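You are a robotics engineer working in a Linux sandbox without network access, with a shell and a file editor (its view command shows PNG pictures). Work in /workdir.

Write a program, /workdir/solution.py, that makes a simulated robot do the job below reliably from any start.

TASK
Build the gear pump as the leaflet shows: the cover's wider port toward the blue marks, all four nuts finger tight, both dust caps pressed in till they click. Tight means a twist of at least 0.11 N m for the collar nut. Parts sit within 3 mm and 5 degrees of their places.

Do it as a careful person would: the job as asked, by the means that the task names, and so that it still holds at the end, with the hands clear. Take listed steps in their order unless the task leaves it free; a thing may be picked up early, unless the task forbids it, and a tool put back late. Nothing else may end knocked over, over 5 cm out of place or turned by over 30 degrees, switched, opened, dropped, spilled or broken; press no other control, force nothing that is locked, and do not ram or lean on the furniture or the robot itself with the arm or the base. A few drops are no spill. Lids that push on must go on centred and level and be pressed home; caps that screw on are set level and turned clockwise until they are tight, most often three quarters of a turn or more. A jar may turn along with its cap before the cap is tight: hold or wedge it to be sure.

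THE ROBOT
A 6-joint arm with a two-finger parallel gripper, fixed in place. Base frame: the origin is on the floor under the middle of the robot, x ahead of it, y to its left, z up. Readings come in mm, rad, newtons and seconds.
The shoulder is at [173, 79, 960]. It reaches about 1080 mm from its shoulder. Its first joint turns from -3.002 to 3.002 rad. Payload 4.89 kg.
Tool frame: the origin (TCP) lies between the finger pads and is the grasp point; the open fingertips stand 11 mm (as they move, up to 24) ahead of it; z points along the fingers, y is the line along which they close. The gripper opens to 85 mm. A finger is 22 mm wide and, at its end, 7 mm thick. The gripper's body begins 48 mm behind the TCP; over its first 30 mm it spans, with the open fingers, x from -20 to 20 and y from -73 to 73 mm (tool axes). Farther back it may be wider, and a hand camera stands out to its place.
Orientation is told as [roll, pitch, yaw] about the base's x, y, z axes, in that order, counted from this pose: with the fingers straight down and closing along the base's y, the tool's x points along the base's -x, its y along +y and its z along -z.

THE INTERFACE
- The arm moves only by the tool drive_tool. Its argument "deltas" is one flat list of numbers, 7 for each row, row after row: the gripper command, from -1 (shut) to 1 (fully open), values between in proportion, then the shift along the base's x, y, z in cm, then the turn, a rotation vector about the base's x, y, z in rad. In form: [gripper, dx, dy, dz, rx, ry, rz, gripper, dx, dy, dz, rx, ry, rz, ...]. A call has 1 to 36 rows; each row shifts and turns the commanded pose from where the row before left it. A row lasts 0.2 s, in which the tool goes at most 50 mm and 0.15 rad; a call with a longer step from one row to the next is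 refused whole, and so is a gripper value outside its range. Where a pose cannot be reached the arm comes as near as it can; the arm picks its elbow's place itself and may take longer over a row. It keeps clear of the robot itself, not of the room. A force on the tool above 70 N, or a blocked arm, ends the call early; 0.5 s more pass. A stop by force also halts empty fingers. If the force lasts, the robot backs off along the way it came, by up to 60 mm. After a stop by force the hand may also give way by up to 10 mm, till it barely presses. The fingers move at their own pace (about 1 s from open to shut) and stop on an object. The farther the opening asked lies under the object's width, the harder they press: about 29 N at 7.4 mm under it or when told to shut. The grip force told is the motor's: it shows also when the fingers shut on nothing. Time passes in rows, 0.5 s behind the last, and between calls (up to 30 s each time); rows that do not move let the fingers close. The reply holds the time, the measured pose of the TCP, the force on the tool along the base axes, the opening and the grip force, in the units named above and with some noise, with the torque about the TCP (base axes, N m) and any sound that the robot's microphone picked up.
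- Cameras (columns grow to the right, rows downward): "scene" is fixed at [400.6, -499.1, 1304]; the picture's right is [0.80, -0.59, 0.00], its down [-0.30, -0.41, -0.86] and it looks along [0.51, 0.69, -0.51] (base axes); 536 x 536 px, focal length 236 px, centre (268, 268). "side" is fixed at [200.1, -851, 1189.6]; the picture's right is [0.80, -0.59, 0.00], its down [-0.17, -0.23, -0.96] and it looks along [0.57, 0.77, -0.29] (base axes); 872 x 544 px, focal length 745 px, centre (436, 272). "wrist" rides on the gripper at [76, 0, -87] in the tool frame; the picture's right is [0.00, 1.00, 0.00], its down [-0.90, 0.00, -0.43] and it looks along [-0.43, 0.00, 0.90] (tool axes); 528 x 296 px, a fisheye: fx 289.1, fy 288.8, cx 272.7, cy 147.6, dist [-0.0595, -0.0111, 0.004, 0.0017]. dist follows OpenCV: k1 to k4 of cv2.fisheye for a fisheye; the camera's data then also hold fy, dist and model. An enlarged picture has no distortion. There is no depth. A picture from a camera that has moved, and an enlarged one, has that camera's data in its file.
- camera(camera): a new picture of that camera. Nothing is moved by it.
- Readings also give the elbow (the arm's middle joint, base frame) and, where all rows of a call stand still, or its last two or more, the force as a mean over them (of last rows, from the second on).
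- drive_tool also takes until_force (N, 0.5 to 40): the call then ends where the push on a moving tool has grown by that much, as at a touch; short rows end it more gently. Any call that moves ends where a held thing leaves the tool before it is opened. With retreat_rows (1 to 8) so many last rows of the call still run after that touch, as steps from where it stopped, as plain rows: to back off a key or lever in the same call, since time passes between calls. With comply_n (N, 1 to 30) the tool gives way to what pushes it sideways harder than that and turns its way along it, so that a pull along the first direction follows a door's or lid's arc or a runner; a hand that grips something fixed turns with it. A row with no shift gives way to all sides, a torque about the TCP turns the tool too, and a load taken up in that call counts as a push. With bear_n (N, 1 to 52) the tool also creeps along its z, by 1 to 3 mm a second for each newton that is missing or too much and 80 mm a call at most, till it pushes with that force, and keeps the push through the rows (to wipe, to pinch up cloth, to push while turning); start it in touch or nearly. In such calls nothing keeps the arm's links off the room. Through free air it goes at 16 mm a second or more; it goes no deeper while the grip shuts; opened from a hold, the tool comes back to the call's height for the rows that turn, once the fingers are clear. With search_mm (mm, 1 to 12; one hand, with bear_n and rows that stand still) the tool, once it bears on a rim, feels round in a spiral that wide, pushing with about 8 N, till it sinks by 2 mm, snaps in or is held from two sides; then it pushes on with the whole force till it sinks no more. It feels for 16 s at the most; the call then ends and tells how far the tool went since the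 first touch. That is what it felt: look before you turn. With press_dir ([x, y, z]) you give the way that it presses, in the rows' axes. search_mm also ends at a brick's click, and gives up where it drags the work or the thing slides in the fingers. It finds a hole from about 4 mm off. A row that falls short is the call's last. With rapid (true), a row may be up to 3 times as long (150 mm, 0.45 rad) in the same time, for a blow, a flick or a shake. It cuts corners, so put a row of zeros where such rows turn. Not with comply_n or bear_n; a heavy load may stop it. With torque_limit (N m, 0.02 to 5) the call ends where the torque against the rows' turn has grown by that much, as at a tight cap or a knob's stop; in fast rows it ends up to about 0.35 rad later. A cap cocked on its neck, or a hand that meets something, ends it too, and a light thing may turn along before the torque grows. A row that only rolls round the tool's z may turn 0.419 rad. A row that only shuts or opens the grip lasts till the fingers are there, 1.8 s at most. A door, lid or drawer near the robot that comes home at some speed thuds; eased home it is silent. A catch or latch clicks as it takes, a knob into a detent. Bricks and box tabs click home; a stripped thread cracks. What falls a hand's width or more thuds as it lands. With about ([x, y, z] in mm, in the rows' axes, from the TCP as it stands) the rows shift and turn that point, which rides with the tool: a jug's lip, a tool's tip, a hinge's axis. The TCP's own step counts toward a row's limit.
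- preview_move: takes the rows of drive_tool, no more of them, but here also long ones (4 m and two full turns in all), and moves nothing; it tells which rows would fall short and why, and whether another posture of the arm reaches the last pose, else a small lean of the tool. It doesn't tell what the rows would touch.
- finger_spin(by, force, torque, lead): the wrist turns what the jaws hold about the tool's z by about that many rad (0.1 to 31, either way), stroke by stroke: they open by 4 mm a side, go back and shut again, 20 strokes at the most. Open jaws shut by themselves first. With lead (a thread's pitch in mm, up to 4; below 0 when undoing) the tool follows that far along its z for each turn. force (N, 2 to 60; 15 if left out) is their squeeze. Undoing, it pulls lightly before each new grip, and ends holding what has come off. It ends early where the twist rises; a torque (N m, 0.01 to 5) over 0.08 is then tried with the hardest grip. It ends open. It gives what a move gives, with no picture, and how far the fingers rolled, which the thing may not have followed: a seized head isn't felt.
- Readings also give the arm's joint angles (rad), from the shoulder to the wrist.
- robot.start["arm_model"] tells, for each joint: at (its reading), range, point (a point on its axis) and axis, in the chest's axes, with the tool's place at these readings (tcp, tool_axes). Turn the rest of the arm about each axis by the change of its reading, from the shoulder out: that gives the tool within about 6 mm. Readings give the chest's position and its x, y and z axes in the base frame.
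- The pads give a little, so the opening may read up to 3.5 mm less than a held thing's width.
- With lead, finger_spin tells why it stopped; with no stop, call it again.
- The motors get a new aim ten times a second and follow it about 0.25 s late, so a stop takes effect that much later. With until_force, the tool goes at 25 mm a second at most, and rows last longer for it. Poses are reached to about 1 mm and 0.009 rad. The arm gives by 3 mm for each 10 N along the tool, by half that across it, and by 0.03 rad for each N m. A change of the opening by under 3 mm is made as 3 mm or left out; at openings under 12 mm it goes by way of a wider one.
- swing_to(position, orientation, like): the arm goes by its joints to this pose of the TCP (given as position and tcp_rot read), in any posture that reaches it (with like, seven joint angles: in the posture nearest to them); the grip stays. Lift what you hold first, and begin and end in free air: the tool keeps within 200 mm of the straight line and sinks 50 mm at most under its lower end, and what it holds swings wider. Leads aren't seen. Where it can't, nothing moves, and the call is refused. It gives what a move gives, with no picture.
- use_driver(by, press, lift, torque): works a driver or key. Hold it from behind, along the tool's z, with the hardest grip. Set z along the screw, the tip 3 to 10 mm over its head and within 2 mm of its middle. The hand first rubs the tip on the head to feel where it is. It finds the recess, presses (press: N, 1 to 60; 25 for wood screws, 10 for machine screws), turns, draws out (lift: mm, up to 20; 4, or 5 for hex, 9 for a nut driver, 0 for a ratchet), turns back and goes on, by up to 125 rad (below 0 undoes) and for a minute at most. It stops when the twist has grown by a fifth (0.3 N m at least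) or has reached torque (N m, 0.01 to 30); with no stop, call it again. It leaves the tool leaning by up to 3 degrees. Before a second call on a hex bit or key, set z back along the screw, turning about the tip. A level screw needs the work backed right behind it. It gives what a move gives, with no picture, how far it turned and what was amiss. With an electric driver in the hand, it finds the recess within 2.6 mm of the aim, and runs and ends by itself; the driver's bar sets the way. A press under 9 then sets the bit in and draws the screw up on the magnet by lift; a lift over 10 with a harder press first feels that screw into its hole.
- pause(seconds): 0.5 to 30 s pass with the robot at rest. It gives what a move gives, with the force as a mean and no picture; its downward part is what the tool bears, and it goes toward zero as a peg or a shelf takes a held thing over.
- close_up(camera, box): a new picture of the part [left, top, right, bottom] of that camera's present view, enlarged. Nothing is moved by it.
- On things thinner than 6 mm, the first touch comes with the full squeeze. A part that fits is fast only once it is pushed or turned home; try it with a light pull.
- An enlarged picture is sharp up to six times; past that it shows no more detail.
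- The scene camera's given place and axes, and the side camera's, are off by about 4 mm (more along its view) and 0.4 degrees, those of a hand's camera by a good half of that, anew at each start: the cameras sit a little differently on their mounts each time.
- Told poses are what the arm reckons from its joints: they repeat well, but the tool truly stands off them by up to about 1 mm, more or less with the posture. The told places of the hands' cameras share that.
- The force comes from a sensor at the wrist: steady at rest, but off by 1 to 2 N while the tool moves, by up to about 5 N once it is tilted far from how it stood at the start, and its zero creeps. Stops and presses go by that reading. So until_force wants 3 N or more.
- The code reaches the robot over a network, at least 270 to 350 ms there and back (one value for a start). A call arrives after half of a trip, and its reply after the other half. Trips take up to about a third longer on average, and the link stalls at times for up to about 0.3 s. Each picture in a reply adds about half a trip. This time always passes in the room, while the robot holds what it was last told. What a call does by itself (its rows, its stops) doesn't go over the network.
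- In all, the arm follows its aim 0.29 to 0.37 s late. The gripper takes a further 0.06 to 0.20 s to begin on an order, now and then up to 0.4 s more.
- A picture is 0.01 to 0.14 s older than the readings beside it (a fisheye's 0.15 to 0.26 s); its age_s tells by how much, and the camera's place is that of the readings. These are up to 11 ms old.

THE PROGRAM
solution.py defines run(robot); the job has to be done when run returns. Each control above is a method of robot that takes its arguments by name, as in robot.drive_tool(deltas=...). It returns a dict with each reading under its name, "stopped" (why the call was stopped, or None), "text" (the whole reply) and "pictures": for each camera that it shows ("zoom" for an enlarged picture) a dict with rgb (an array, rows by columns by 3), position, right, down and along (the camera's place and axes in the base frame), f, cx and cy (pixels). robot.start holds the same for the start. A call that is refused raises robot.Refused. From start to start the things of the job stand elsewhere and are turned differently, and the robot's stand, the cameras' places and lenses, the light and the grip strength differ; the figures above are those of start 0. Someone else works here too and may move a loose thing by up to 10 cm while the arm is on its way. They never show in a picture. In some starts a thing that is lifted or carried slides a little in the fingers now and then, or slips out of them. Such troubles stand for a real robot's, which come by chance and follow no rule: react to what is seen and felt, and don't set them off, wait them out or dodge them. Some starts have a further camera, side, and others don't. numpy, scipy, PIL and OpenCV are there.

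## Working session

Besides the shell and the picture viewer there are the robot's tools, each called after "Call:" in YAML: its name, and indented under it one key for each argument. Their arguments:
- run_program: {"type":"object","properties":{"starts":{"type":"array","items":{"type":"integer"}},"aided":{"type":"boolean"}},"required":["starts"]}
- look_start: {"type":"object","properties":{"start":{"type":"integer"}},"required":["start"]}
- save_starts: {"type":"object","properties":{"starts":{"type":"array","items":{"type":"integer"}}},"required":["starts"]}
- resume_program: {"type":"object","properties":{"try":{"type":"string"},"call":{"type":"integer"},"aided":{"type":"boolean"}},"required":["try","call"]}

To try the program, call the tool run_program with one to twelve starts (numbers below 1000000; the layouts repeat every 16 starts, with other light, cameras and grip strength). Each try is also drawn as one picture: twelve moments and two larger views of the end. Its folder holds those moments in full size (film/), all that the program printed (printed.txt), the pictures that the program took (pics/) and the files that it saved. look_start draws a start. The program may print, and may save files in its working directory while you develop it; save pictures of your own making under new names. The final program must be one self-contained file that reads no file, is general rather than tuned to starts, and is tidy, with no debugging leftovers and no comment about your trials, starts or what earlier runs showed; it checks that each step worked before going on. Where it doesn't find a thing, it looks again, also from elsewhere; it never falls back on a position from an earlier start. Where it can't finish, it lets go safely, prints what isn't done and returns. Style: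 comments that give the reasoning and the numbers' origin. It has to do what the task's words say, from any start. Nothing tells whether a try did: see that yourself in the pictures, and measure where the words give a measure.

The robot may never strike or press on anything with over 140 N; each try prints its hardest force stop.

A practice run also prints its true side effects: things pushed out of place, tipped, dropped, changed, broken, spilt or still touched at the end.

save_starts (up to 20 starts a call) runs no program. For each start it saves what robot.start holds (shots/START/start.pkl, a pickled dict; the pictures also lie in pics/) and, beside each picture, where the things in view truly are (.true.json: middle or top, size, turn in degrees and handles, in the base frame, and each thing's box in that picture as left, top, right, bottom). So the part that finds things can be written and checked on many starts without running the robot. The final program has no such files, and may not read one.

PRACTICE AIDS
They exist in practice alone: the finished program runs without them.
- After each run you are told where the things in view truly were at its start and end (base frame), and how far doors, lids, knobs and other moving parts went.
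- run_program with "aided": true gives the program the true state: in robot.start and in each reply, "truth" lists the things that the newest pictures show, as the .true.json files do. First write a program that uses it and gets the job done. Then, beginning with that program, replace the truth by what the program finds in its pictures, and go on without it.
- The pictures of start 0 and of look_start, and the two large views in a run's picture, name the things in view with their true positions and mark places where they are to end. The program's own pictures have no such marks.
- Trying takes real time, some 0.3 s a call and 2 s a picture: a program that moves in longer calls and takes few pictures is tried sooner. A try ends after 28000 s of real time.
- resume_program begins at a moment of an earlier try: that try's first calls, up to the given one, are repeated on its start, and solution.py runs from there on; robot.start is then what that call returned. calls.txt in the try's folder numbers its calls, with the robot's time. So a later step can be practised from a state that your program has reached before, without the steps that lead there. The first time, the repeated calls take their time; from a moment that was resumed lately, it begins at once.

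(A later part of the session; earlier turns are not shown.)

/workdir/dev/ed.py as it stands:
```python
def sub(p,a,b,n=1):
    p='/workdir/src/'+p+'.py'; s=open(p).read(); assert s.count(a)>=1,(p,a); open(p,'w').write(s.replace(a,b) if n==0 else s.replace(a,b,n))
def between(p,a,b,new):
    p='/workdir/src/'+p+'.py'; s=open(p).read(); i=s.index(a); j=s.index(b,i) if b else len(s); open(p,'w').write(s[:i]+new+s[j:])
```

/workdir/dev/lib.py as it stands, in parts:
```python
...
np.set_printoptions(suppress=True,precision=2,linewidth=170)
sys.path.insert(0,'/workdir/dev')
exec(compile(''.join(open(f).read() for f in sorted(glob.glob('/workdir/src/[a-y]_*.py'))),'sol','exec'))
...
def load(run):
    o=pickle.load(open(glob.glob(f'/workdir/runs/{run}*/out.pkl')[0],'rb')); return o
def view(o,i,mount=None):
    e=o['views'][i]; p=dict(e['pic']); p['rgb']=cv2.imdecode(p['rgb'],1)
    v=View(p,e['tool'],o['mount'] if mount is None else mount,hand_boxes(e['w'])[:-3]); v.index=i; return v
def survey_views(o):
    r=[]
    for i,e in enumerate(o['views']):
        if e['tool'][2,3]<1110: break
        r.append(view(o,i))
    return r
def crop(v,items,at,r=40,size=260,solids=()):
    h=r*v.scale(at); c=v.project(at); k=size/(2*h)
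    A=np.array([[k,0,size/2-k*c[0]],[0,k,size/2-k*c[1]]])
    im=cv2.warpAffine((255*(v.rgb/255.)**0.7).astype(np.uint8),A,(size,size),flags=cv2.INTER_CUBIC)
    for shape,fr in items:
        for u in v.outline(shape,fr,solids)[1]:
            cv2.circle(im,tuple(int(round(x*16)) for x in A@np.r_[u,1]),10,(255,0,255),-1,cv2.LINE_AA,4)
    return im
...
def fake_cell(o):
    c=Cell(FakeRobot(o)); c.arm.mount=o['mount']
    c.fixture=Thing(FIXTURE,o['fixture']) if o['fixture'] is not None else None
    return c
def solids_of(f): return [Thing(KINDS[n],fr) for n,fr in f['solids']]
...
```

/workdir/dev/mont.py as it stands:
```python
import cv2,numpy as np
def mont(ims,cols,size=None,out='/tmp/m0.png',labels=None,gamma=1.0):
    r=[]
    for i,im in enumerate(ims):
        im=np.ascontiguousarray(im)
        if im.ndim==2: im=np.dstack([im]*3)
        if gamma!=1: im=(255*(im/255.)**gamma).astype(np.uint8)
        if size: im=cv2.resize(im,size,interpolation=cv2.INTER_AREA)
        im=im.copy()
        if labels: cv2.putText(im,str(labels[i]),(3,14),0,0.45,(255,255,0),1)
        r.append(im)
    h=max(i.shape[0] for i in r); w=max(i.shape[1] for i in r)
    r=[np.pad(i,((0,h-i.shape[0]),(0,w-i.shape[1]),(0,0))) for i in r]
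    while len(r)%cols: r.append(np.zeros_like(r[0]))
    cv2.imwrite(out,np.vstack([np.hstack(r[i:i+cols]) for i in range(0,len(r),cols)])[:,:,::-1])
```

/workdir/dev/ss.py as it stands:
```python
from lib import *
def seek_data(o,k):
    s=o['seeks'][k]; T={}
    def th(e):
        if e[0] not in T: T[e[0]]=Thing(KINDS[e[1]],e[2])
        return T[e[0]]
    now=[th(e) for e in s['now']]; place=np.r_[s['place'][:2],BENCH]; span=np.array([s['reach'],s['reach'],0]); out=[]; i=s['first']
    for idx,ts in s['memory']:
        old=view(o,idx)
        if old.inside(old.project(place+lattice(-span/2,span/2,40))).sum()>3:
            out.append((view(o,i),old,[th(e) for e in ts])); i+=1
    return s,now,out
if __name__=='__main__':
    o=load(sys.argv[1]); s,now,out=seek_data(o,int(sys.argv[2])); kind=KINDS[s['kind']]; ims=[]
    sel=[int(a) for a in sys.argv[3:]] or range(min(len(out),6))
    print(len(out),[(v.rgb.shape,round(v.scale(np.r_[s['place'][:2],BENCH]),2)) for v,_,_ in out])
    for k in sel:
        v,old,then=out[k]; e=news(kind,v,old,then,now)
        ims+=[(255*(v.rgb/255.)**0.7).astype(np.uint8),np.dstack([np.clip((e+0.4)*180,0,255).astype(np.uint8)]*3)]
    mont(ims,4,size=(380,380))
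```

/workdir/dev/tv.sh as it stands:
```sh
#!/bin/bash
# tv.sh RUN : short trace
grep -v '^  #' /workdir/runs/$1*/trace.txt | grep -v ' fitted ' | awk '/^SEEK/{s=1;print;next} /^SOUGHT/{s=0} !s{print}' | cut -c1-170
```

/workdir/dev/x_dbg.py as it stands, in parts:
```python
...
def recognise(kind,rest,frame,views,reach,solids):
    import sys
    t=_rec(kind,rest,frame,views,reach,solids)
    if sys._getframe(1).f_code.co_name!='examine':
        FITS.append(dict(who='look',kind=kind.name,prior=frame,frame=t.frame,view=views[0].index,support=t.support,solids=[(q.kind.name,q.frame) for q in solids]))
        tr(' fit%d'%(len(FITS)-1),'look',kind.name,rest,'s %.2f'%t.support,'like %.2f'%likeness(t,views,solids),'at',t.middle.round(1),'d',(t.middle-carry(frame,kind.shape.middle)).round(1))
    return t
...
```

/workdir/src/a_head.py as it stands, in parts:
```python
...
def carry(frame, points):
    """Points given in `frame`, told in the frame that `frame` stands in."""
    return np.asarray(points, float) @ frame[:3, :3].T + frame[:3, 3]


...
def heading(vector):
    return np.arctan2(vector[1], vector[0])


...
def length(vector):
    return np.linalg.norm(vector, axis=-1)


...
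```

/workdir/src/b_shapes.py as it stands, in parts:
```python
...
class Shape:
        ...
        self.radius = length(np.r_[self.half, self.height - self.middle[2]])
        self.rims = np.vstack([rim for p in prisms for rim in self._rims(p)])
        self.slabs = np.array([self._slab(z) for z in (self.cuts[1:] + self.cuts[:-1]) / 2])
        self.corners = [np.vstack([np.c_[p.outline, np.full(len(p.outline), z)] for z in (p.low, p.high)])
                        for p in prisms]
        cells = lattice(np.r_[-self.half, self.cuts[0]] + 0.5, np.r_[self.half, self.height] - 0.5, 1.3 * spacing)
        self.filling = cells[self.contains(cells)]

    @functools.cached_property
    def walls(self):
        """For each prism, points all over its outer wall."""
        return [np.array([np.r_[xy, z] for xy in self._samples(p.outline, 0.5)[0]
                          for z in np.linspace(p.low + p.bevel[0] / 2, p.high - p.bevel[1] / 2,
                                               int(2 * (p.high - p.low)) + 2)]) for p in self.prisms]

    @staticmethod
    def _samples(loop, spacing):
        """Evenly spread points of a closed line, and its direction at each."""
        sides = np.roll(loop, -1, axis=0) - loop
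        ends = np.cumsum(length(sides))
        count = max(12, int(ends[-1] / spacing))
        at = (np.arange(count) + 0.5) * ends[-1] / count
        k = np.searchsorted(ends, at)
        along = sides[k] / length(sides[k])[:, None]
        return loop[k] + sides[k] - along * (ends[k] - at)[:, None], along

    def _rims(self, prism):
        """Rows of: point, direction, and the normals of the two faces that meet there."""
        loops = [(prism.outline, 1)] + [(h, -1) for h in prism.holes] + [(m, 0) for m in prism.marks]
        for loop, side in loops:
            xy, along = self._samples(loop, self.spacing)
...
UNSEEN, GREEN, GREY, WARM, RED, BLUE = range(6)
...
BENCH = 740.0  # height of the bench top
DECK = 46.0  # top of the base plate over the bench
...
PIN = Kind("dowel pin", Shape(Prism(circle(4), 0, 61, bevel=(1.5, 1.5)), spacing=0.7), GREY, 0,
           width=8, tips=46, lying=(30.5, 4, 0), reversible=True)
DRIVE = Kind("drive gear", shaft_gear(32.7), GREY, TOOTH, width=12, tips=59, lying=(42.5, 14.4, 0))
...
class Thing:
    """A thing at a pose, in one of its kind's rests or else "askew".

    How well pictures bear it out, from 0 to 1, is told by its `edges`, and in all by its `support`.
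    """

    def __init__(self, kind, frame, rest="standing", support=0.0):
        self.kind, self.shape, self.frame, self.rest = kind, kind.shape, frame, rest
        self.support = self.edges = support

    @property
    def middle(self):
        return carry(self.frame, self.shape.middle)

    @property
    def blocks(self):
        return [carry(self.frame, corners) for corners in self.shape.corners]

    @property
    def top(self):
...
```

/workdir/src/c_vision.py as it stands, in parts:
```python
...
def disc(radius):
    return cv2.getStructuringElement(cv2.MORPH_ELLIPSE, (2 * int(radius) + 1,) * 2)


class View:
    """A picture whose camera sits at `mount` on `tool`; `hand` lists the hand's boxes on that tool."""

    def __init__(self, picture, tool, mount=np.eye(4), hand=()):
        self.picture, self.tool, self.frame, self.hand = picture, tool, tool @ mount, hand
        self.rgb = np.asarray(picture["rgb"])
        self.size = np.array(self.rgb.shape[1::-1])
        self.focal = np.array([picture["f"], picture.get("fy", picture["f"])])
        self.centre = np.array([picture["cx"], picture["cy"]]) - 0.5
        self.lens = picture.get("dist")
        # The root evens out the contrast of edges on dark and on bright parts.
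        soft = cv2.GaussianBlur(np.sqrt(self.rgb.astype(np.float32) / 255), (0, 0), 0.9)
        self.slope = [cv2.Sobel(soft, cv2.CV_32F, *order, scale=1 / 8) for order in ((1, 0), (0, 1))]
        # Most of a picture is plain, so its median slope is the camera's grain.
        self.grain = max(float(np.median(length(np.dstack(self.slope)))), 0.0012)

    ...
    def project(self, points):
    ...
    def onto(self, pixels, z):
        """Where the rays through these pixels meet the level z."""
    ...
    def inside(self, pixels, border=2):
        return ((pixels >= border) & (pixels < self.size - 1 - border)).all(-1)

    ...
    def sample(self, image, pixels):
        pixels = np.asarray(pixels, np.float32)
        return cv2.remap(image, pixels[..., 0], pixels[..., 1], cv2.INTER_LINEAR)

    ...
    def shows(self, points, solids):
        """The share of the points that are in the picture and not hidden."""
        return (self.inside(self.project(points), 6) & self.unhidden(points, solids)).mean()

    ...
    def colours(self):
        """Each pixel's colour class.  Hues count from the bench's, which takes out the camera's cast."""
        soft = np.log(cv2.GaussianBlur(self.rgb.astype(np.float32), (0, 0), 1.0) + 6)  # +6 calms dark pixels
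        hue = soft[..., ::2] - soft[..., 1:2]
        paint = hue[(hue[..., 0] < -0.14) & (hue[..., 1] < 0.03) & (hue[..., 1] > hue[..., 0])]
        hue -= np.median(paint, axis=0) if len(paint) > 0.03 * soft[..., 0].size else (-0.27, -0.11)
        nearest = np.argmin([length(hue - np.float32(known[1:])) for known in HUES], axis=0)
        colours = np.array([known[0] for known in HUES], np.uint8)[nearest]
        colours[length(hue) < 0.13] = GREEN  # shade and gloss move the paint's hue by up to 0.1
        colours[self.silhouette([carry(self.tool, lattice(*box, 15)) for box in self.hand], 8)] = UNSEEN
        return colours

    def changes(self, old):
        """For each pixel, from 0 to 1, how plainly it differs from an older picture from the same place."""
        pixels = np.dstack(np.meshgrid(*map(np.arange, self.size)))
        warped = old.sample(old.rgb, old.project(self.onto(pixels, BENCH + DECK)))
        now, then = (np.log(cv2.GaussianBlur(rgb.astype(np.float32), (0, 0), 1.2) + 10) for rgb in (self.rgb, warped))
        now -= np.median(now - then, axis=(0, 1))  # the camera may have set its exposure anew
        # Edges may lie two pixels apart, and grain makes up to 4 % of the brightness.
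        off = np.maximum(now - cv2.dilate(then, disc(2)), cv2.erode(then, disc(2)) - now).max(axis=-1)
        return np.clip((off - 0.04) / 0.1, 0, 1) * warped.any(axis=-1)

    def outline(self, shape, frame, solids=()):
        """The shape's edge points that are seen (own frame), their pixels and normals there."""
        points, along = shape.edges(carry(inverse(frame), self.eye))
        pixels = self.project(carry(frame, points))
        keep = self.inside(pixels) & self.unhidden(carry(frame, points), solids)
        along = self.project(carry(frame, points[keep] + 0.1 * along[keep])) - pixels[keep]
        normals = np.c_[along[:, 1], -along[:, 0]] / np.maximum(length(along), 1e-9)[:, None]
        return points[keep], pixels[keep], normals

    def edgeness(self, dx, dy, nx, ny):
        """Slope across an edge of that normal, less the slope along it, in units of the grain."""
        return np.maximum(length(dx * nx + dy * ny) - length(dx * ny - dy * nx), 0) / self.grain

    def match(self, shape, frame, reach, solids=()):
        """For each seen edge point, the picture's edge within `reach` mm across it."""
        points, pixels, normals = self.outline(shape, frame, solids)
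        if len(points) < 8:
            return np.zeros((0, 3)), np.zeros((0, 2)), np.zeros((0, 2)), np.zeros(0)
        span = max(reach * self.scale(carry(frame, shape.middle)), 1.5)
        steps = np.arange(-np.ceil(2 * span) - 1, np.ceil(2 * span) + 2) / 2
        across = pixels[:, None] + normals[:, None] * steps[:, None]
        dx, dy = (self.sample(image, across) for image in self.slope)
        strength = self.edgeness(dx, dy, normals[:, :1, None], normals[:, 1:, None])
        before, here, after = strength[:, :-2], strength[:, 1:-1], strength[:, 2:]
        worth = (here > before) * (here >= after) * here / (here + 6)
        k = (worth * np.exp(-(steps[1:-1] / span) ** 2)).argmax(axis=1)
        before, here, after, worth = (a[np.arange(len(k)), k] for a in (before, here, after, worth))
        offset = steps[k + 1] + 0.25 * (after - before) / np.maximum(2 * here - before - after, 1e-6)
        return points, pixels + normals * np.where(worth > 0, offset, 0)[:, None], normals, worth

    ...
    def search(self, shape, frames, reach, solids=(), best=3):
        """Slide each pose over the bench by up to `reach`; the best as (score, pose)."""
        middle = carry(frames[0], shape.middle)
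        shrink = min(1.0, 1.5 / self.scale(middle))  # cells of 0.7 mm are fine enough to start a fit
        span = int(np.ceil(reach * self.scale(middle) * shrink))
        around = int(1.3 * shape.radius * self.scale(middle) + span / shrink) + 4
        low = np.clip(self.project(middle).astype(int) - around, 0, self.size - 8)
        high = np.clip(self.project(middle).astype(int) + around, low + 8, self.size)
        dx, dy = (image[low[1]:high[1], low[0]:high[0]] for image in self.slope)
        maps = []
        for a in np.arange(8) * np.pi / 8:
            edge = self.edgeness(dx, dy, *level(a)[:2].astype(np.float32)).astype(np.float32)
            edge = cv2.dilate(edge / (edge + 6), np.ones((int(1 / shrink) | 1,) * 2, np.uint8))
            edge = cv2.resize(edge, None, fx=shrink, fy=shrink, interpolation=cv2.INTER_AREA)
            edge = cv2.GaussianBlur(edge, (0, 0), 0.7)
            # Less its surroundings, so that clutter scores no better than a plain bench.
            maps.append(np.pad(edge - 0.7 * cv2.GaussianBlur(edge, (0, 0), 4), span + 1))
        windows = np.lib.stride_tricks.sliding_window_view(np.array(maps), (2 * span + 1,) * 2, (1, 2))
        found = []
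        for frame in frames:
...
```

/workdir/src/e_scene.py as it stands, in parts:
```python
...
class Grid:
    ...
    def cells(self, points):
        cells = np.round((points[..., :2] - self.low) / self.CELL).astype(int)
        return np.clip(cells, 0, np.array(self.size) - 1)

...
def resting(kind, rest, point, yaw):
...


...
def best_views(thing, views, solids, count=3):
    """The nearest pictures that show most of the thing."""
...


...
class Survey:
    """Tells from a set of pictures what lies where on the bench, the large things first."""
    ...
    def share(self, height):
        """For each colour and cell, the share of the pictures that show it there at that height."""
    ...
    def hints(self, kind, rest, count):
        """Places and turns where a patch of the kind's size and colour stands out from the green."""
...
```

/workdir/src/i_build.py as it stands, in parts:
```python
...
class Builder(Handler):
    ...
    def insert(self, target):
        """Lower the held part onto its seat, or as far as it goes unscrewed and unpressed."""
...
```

View /tmp/m0.png

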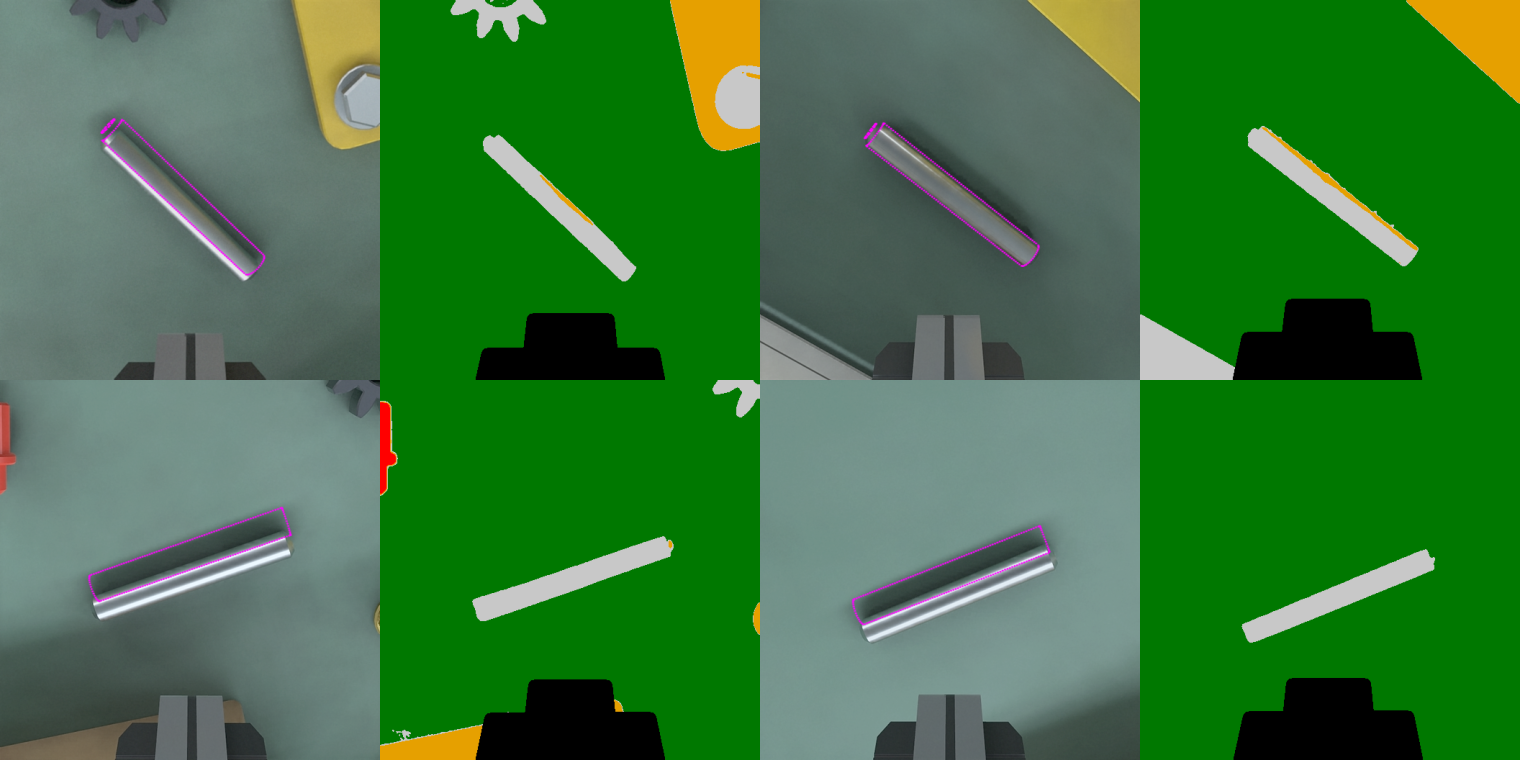

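```bash
cd /workdir && dev/tv.sh 020_start51 | sed -n '/STEP 2/,$p' | head -64; grep -n 'out of reach\|reach' runs/020_start51/trace.txt | grep '#' | head -3 | cut -c1-600
```

```text
STEP 2 drive gear
 fit1065 look drive gear standing s 0.85 like 0.82 at [357.8 432.9 779.6] d [0.6 0.6 0. ]
 fit1066 look idler gear standing s 0.59 like 0.87 at [361.2 438.7 769.6] d [4.  6.4 0. ]
 plan drive gear 0.5s ('cost 0.9 gap 5.0 w 12.0 z', [0.06, 0.0, -1.0], 'swivel -0.20 1.65', 'to', [508.0, 384.0, 755.0])
 fit1067 reach_round drive gear s 0.84 d(tool) [-0.05 -0.2  -0.03] r [0 0 6]
TROUBLE the drive gear did not come up: INJ
STEP 2 drive gear
SEEK drive gear [357.71 432.49 824.44] 170
SOUGHT9 40s ('lying', [483.0, 394.0, 754.0], 'z', [0.75, 0.66, 0.0], 0.48)
 fit1185 look drive gear lying s 0.57 like 0.80 at [480.4 403.3 754.4] d [-2.9  9.7  0. ]
 plan drive gear 0.2s None
 plan drive gear 1.1s None
 plan_any drive gear 4.0s None
 plan_push drive gear 0.0s None
TROUBLE the hand finds no way to take the drive gear
STEP 2 drive gear
 fit1186 on_seat drive gear s 0.08 d [-0.   0.  14.8] r [  0  -1 477]
SEEK drive gear [480.43 403.33 754.4 ] 170
SOUGHT10 33s ('lying', [486.0, 393.0, 754.0], 'z', [-0.64, 0.77, 0.0], 0.57)
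 fit1304 look drive gear lying s 0.45 like 0.80 at [486.1 393.8 754.4] d [-0.2  1.3 -0. ]
TROUBLE the drive gear is not where it was
STEP 2 drive gear
 fit1305 on_seat drive gear s 0.07 d [-0.  -0.  14.8] r [ -1  -2 485]
SEEK drive gear [486.29 392.54 754.39] 170
SOUGHT11 33s False
SEEK drive gear [517.01 374.95 802.31] 600
SOUGHT12 43s ('lying', [487.0, 393.0, 754.0], 'z', [-0.6, 0.8, 0.0], 0.61)
 fit1540 look drive gear lying s 0.49 like 0.80 at [486.1 393.6 754.4] d [-0.8  0.5  0. ]
TROUBLE the drive gear is not where it was
STEP 2 drive gear
 fit1541 on_seat drive gear s 0.08 d [ 0.  -0.  14.6] r [ -3  -2 507]
SEEK drive gear [486.97 393.07 754.39] 170
SOUGHT13 38s ('lying', [490.0, 385.0, 754.0], 'z', [-0.75, 0.67, 0.0], 0.67)
 fit1659 look drive gear lying s 0.66 like 0.80 at [490.7 389.  754.4] d [ 0.3  4.1 -0. ]
 plan drive gear 0.1s None
 plan drive gear 0.6s None
 plan_any drive gear 3.3s None
 plan_push drive gear 0.0s None
 plan thin housing 0.0s ('cost 0.0 gap 5.0 w 57.8 z', [0.0, 0.0, -1.0], 'swivel 1.15 0.00', 'to', [338.0, 468.0, 740.0])
 fit1660 reach_round thin housing s 0.96 d(tool) [ 0.02 -0.14 -0.6 ] r [0 0 9]
TROUBLE a move ended early: stopped in row 21: the held thing left the tool; the commanded pose is now the measured one
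STEP 2 drive gear
SEEK thin housing [346.34 458.7  785.66] 170
SOUGHT14 28s ('standing', [367.0, 465.0, 745.0], 'z', [0.0, 0.0, 1.0], 0.89)
 fit1776 look drive gear lying s 0.78 like 0.80 at [491.6 385.8 754.4] d [ 1.  -3.1 -0. ]
 plan drive gear 0.1s None
 plan drive gear 1.0s None
 plan_any drive gear 4.8s None
 plan_push drive gear 0.0s None
TROUBLE the hand finds no way to take the drive gear
STEP 2 drive gear
 fit1777 on_seat drive gear s 0.07 d [-0.  -0.  10.7] r [ -1   2 456]
SEEK drive gear [491.61 385.82 754.39] 170
SOUGHT15 39s ('lying', [482.0, 397.0, 754.0], 'z', [-0.69, -0.72, 0.0], 0.58)
 fit1895 look drive gear lying s 0.55 like 0.80 at [477.1 401.7 754.4] d [-5.   5.1  0. ]
 plan drive gear 0.1s None
 plan drive gear 0.5s None
 plan_any drive gear 2.8s ('cost 6.8 gap 2.0 w 12.0 z', [0.02, 0.42, -0.91])
TROUBLE the fingers closed to 4.0 mm, not on the drive gear
STEP 2 drive gear
TROUBLE a move ended early: out of reach
STEP 2 drive gear
SEEK drive gear [517.01 374.95 802.31] 600
SEEK drive gear [517.01 374.95 802.31] 600
2328:  #671 t2009 drive_ 36  p [ 335.5  247.  1142.5] d [-172.6 -136.8  230.5] r [-124 -496 2650] F [-1.7  1.8 -0.8] T [-0.15 -0.21 -0.11] w 16.1 0.0  ['out of reach, approached as far as the arm can: row 19 (row 19: joint 6 at its end (1 is at the shoulder); short by 32.0 mm and 0.017 rad)']
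2333:  #673 t2014 drive_ 31  p [ 253.1  184.8 1171.5] d [  38.7 -211.3   38.5] r [ -45 -391 1952] F [-0.8  1.8 -1.2] T [-0.12 -0.11 -0.08] w 0.0 23.2  ['out of reach, approached as far as the arm can: row 7 (row 7: joint 6 at its end (1 is at the shoulder); short by 10.0 mm and 0.017 rad)']
2338:  #675 t2018 drive_ 26  p [ 230.3  164.2 1201.8] d [  15.9 -231.9   68.8] r [ -57 -361 1830] F [-1.6  1.4 -0.4] T [-0.1  -0.18 -0.1 ] w 0.0 23.9  ['out of reach, approached as far as the arm can: row 4 (row 4: joint 6 at its end (1 is at the shoulder); short by 15.0 mm and 0.035 rad)']
```

```bash
cd /workdir && python3 dev/ss.py 020_start51 9 2 3 4 9 10 12
```

```text
13 [((528, 528, 3), np.float64(1.16)), ((528, 528, 3), np.float64(1.19)), ((528, 528, 3), np.float64(1.48)), ((528, 528, 3), np.float64(1.38)), ((528, 528, 3), np.float64(1.39)), ((528, 528, 3), np.float64(1.43)), ((528, 528, 3), np.float64(2.35)), ((528, 528, 3), np.float64(1.94)), ((528, 528, 3), np.float64(3.09)), ((528, 528, 3), np.float64(2.05)), ((528, 528, 3), np.float64(1.72)), ((528, 528, 3), np.float64(1.78)), ((528, 528, 3), np.float64(1.55))]
```

View /tmp/m0.png

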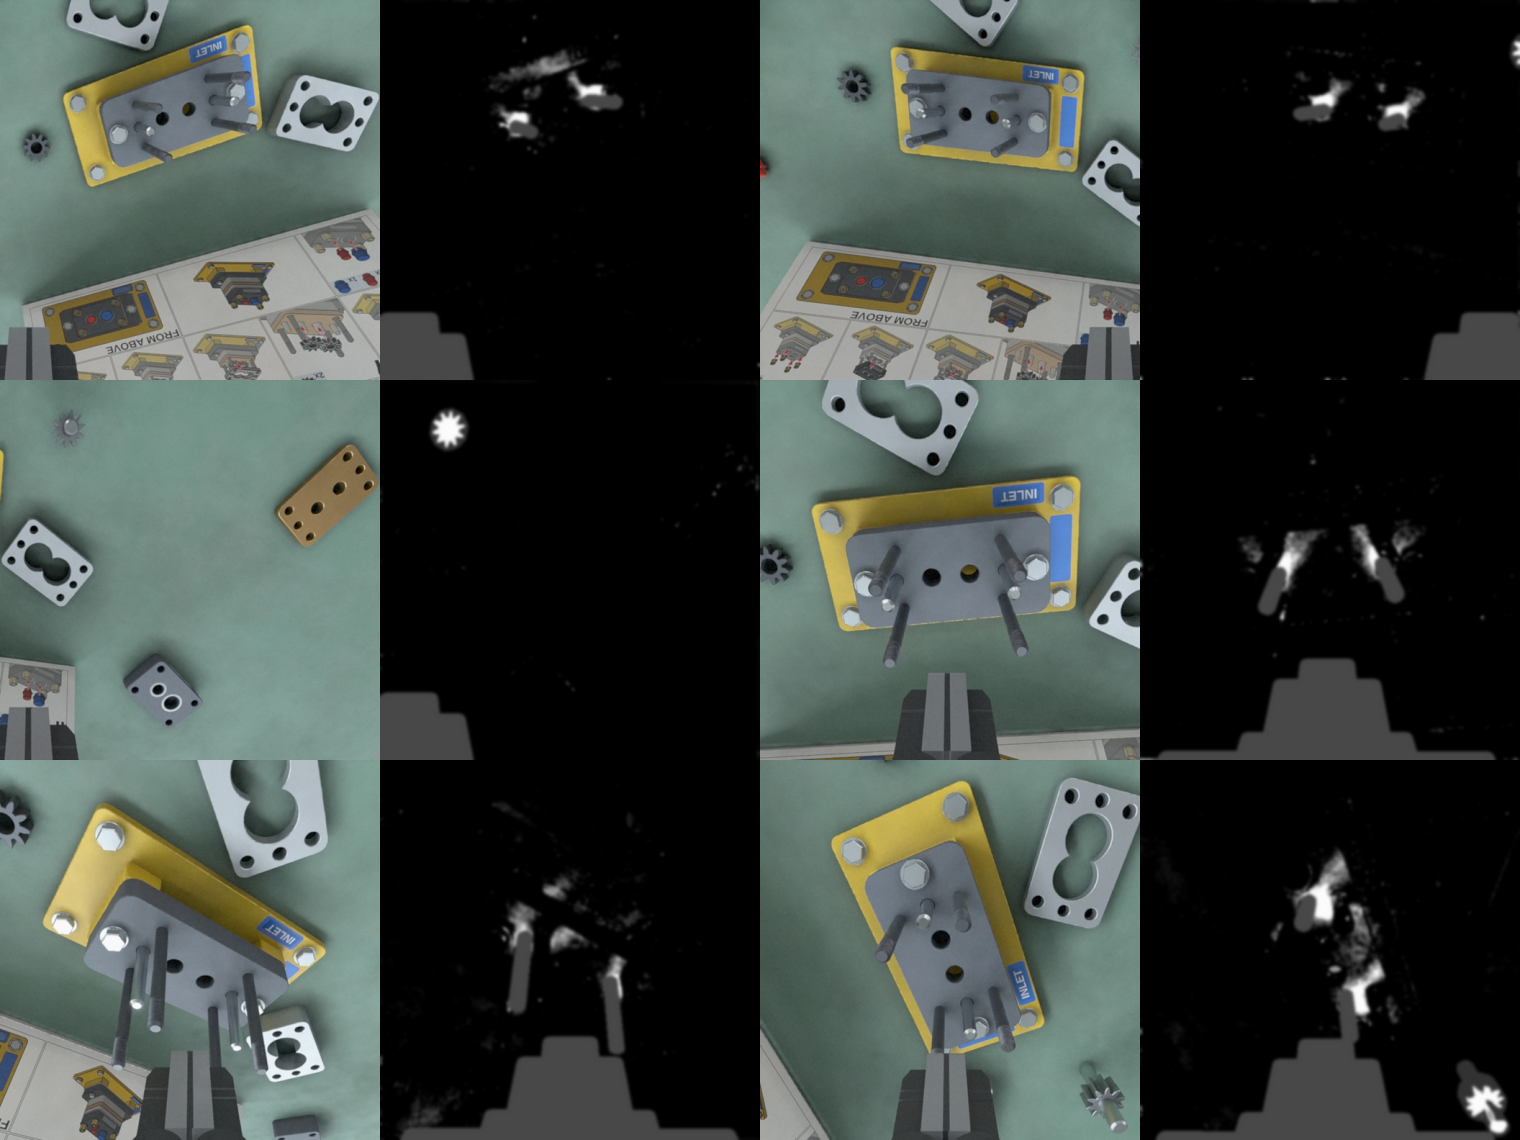

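```bash
cd /workdir && sed -n 2320,2328p runs/020_start51/trace.txt | cut -c1-220; python3 - <<'E'
import sys; sys.path.insert(0,'dev')
from lib import *
o=load('020_start51'); print(o['start']['arm_model']['range'],o['start']['arm_model']['at'])
E
cat dev/t14.py; python3 dev/t14.py 020_start48
```

```text
  #664 t1991 drive_ 2  p [451.9 352.2 815.9] d [ 0.   0.4 -0.4] r [0 0 1] F [-0.6  1.2 -1.3] T [ 0.   -0.05 -0.01] w 16.1 0.0  
  #666 t1993 drive_ 2  p [449.5 354.2 806.3] d [-0.2 -0.   0. ] r [-1  2  1] F [-0.6  1.3 -0.4] T [-0.07 -0.06 -0.04] w 16.1 0.1  
  #667 t1996 drive_ 8 {'until_force': 4} p [442.2 362.3 774.6] d [-0.6  0.3  0.3] r [0 1 1] F [-0.5  1.2 -1.3] T [-0.01 -0.04 -0.02] w 16.1 0.1  
  #668 t1998 drive_ 3  p [442.2 362.2 774.7] d [-0.6  0.2  0.4] r [0 1 1] F [-0.4  1.2 -1.4] T [ 0.   -0.01  0.  ] w 4.0 0.1  
  #669 t1999 drive_ 3  p [442.2 362.2 774.7] d [-0.6  0.2  0.4] r [0 1 1] F [-0.7  1.  -1.3] T [ 0.01 -0.06 -0.04] w 16.1 0.1  
TROUBLE the fingers closed to 4.0 mm, not on the drive gear
STEP 2 drive gear
  #670 t2002 drive_ 8 {'until_force': 20} p [449.1 355.3 805. ] d [0.3 0.4 0.3] r [0 1 0] F [-0.1  2.3 -2. ] T [-0.12 -0.01 -0.03] w 16.1 0.0  
  #671 t2009 drive_ 36  p [ 335.5  247.  1142.5] d [-172.6 -136.8  230.5] r [-124 -496 2650] F [-1.7  1.8 -0.8] T [-0.15 -0.21 -0.11] w 16.1 0.0  ['out of reach, approached as far as the arm can: row 19 (row 19: joint 6 
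[[-2.96706, 2.96706], [-1.65806, 1.95477], [0.0, 0.0], [0.03491, 2.86234], [-1.15192, 4.76475], [-2.96706, 2.96706], [-3.05433, 3.05433]] [0.69185, 0.15359, 0.0, 1.5235, 1.67883, 1.57097, 0.69167]
from lib import *
import lib
ims=[];lab=[];maps=[]
_rec=recognise
def rec2(kind,rest,frame,views,reach,solids):
    t=_rec(kind,rest,frame,views,reach,solids); t.parts=(t.edges,likeness(t,views,solids)); return t
lib.recognise=rec2
for run in [a for a in sys.argv[1:] if a[0]!='-']:
    o=load(run); s=int(run.split('start')[1]); vs=survey_views(o); c=fake_cell(o)
    c.overview=lambda: vs
    cand=[]; ex=Survey.examine
    def ex2(self,*a,**k):
        t=ex(self,*a,**k); t.views=best_views(t,self.views,self.things); cand.append(t); t.parts=getattr(t,'parts',(0,0)); return t
    Survey.examine=ex2; t0=time.time()
    try: c.survey(ALL)
    except Exception as e: print('EXC',repr(e))
    Survey.examine=ex
    T=all_truth(s)
    m=np.dstack([c.bench*60]*3).astype(np.uint8) if c.bench is not None else np.zeros((1175,675,3),np.uint8)
    for b in sorted(c.clutter,key=lambda b:b[:,2].max()): cv2.fillConvexPoly(m,cv2.convexHull(c.grid.cells(b).astype(np.int32)),(255,min(255,int(b[:,2].max()-740)),0))
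    for t in c.solids():
        for b in t.blocks: cv2.polylines(m,[cv2.convexHull(c.grid.cells(b).astype(np.int32))],True,(0,255,255))
    maps.append(m[1050:200:-1,100:])
    def err(t): return min([length(np.array(x['centre'])-t.middle) for x in T if NAMES[x['name']] is t.kind],default=0)
    have=collections.Counter(t.kind for t in c.loose if err(t)<5)
    print(run,'t %.0f'%(time.time()-t0),'missing',[k.name for k in ALL-have],'false',[(t.kind.name,t.rest,t.middle.round(),round(t.support,2)) for t in c.loose if err(t)>=5],'maxerr %.1f'%max([err(t) for t in c.loose if err(t)<5],default=0))
    print('   weak:' if '-v' not in sys.argv else '   true:',' '.join('%s%s %.2f/%.2f'%(t.kind.name[:4],t.rest[0],*t.parts) for t in c.loose if '-v' in sys.argv or t.support<0.6))
    print('   rejected:',' '.join('%s%s%s %.2f/%.2f'%(t.kind.name[:4],t.rest[0],'*' if err(t)<5 else '',*t.parts) for t in cand if t not in c.solids() and (t.support>0.4 or err(t)<5) and not any(overlap(t,u) and (t.kind is u.kind or t.support<u.support-0.12) for u in c.solids())))
    for t in cand:
        if t.views and ((t in c.loose and (err(t)>=5 or t.support<0.5)) or (t not in c.loose and t.kind in ALL-have and (t.support>0.25 or err(t)<15))):
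            ims.append(crop(t.views[0],[(t.shape,t.frame)],t.middle,max(t.shape.radius*1.2,25),200)); lab.append('%d %s %s %.2f'%(s,t.kind.name[:6],t.rest[:3],t.support))
if ims: mont(ims[:40],8,labels=lab)
mont(maps,4,size=(400,590),out='/tmp/m1.png')
020_start48 t 33 missing ['drive gear'] false [] maxerr 2.1
   weak: 
   rejected: racks* 0.15/0.30 racks* 0.18/0.34
```

```bash
cd /workdir && cat > dev/t25.py <<'E'
from lib import *
o=load('020_start48'); vs=survey_views(o); c=fake_cell(o)
s=Survey(vs,c.grid,[c.fixture])
p=c.grid.cells(np.array([889,-3.]))
def cr(m): return cv2.resize(np.clip(m[p[1]-70:p[1]+70,p[0]-70:p[0]+70]*255,0,255).astype(np.uint8),(380,380),interpolation=0)
ims=[cr(s.bench*1.),cr(s.share(0)[GREEN]),cr(s.share(50)[GREY]),cr(s.share(50)[GREY:].sum(0))]
print([h[:3,3] for h in s.hints(DRIVE,'standing',4)])
t=Thing(DRIVE,resting(DRIVE,'standing',(889,-3),0))
for v in best_views(t,vs,[c.fixture],4): ims.append(crop(v,[],t.middle,90,380))
mont(ims,4)
E
python3 dev/t25.py
```

```text
[array([1219.9,  418. ,  740. ]), array([1215.9, -424. ,  740. ]), array([1079.9, -342. ,  740. ]), array([1019.9, -666. ,  740. ])]
```

View /tmp/m0.png

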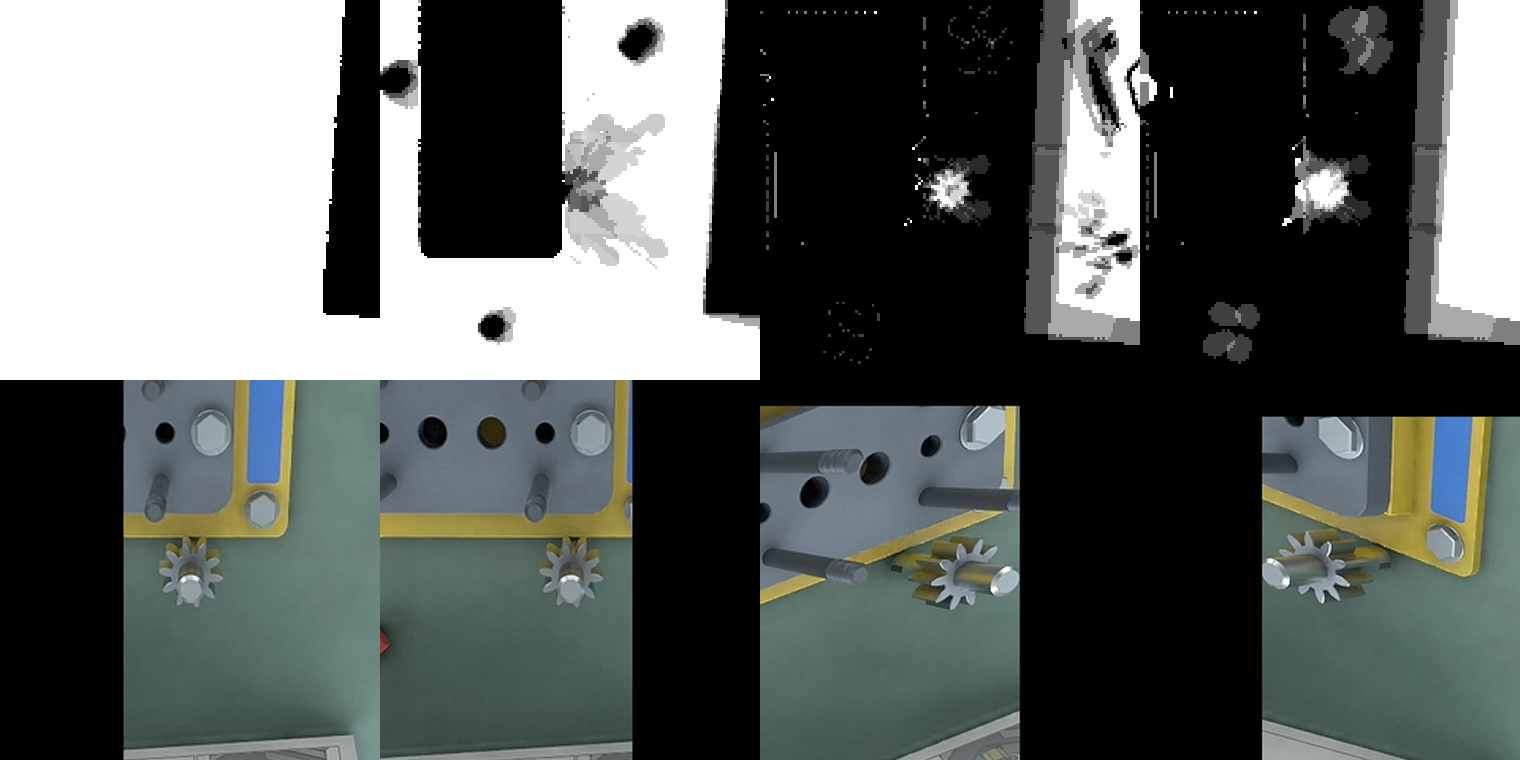

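```bash
cd /workdir && cp -r src dev/src_v2 && cat dev/ed.py && cd dev && cat > /tmp/e1.py <<'E'
import sys; sys.path.insert(0,'/workdir/dev')
from ed import *
between('c_vision','        # The root evens out the contrast','    @property\n    def eye','''        # The root evens out the contrast of edges on dark and on bright parts.
        self.slope = slopes(cv2.GaussianBlur(np.sqrt(self.rgb.astype(np.float32) / 255), (0, 0), 0.9), 0.0012)

''')
sub('c_vision','class View:','''def slopes(image, least_grain):
    """An image's slopes along x and y, in units of its grain.  Most of it is plain, so that is the median."""
    both = [cv2.Sobel(image, cv2.CV_32F, *order, scale=1 / 8) for order in ((1, 0), (0, 1))]
    return np.array(both) / np.float32(max(np.median(length(np.dstack(both))), least_grain))


def edgeness(dx, dy, nx, ny):
    """Slope across an edge of that normal, less the slope along it."""
    return np.maximum(length(dx * nx + dy * ny) - length(dx * ny - dy * nx), 0)


class View:''')
between('c_vision','    def edgeness(self','    def match(self','''    def slope_for(self, shape, frame):
        """The highlights along a fallen pin are stronger than its outline, which only the hue shows."""
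        return self.hue_slope if shape is PIN.shape and abs(frame[2, 2]) < 0.9 else self.slope

''')
sub('c_vision','(self.sample(image, across) for image in self.slope)','(self.sample(image, across) for image in self.slope_for(shape, frame))')
sub('c_vision','strength = self.edgeness(','strength = edgeness(')
sub('c_vision','edge = self.edgeness(','edge = edgeness(')
sub('c_vision','dx, dy = (image[low[1]:high[1], low[0]:high[0]] for image in self.slope)','dx, dy = self.slope_for(shape, frames[0])[:, low[1]:high[1], low[0]:high[0]]')
between('c_vision','    @functools.cached_property\n    def colours','        paint = hue','''    @functools.cached_property
    def tones(self):
        """For each pixel, the logarithms of red / green, blue / green and green."""
        soft = np.log(cv2.GaussianBlur(self.rgb.astype(np.float32), (0, 0), 1.0) + 6)  # +6 calms dark pixels
        return np.dstack([soft[..., ::2] - soft[..., 1:2], soft[..., 1]])

    @functools.cached_property
    def hue_slope(self):
        return slopes(cv2.GaussianBlur(self.tones[..., :2], (0, 0), 0.8), 0.002)

    @functools.cached_property
    def colours(self):
        """Each pixel's colour class.  Hues count from the bench's, which takes out the camera's cast."""
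        hue = self.tones[..., :2].copy()
''')
sub('c_vision','0.03 * soft[..., 0].size','0.03 * self.size.prod()')
between('c_vision','        pixels = np.dstack(np.meshgrid(*map(np.arange, self.size)))','    def outline(','''        pixels = old.project(self.onto(np.dstack(np.meshgrid(*map(np.arange, self.size))), BENCH + DECK))
        then = old.sample(old.tones, pixels)
        now = self.tones - np.median(self.tones - then, axis=(0, 1))  # the camera may set its exposure anew
        # Edges may lie two pixels apart.  Shadows only darken, and grain makes up to 4 %.
        more, less = now - cv2.dilate(then, disc(2)), cv2.erode(then, disc(2)) - now
        off = np.maximum(more * (1.5, 1.5, 0.7), less * (1.5, 1.5, 0.3)).max(axis=-1)
        return np.clip((off - 0.04) / 0.1, 0, 1) * old.inside(pixels)

''')
E
python3 /tmp/e1.py; cd /workdir; cat > dev/t26.py <<'E'
from lib import *
ims=[];lab=[]
for run,idx in (('020_start51',(118,235)),('020_start48',(1058,1778,1895,2131)),('020_start56',(118,))):
    o=load(run)
    for i in idx:
        f=o['fits'][i]; v=view(o,f['view'],o['views'][f['view']]['mount']); fr=f['frame']; m=carry(fr,PIN.shape.middle)
        r=resting(PIN,'lying',m,heading(fr[:3,2]))
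        t=recognise(PIN,'lying',r,[v],10,solids_of(f))
        ims.append(crop(v,[(PIN.shape,t.frame)],t.middle,42,380)); lab.append('%s %d %.2f %.2f'%(run[-2:],i,t.edges,t.support)); print(t.middle,np.median(length(np.dstack(v.hue_slope))))
mont(ims,4,labels=lab)
E
python3 dev/t26.py
```

```text
def sub(p,a,b,n=1):
    p='/workdir/src/'+p+'.py'; s=open(p).read(); assert s.count(a)>=1,(p,a); open(p,'w').write(s.replace(a,b) if n==0 else s.replace(a,b,n))
def between(p,a,b,new):
    p='/workdir/src/'+p+'.py'; s=open(p).read(); i=s.index(a); j=s.index(b,i) if b else len(s); open(p,'w').write(s[:i]+new+s[j:])
[655.74 315.18 744.02] 1.0
[655.61 314.89 744.02] 1.0
[ 932.98 -104.28  744.01] 1.0
[ 817.55 -243.02  744.03] 1.0
[ 817.14 -242.83  744.03] 1.0
[ 761.65 -382.24  744.03] 0.99999994
[799.31 -90.73 744.03] 0.9999999
```

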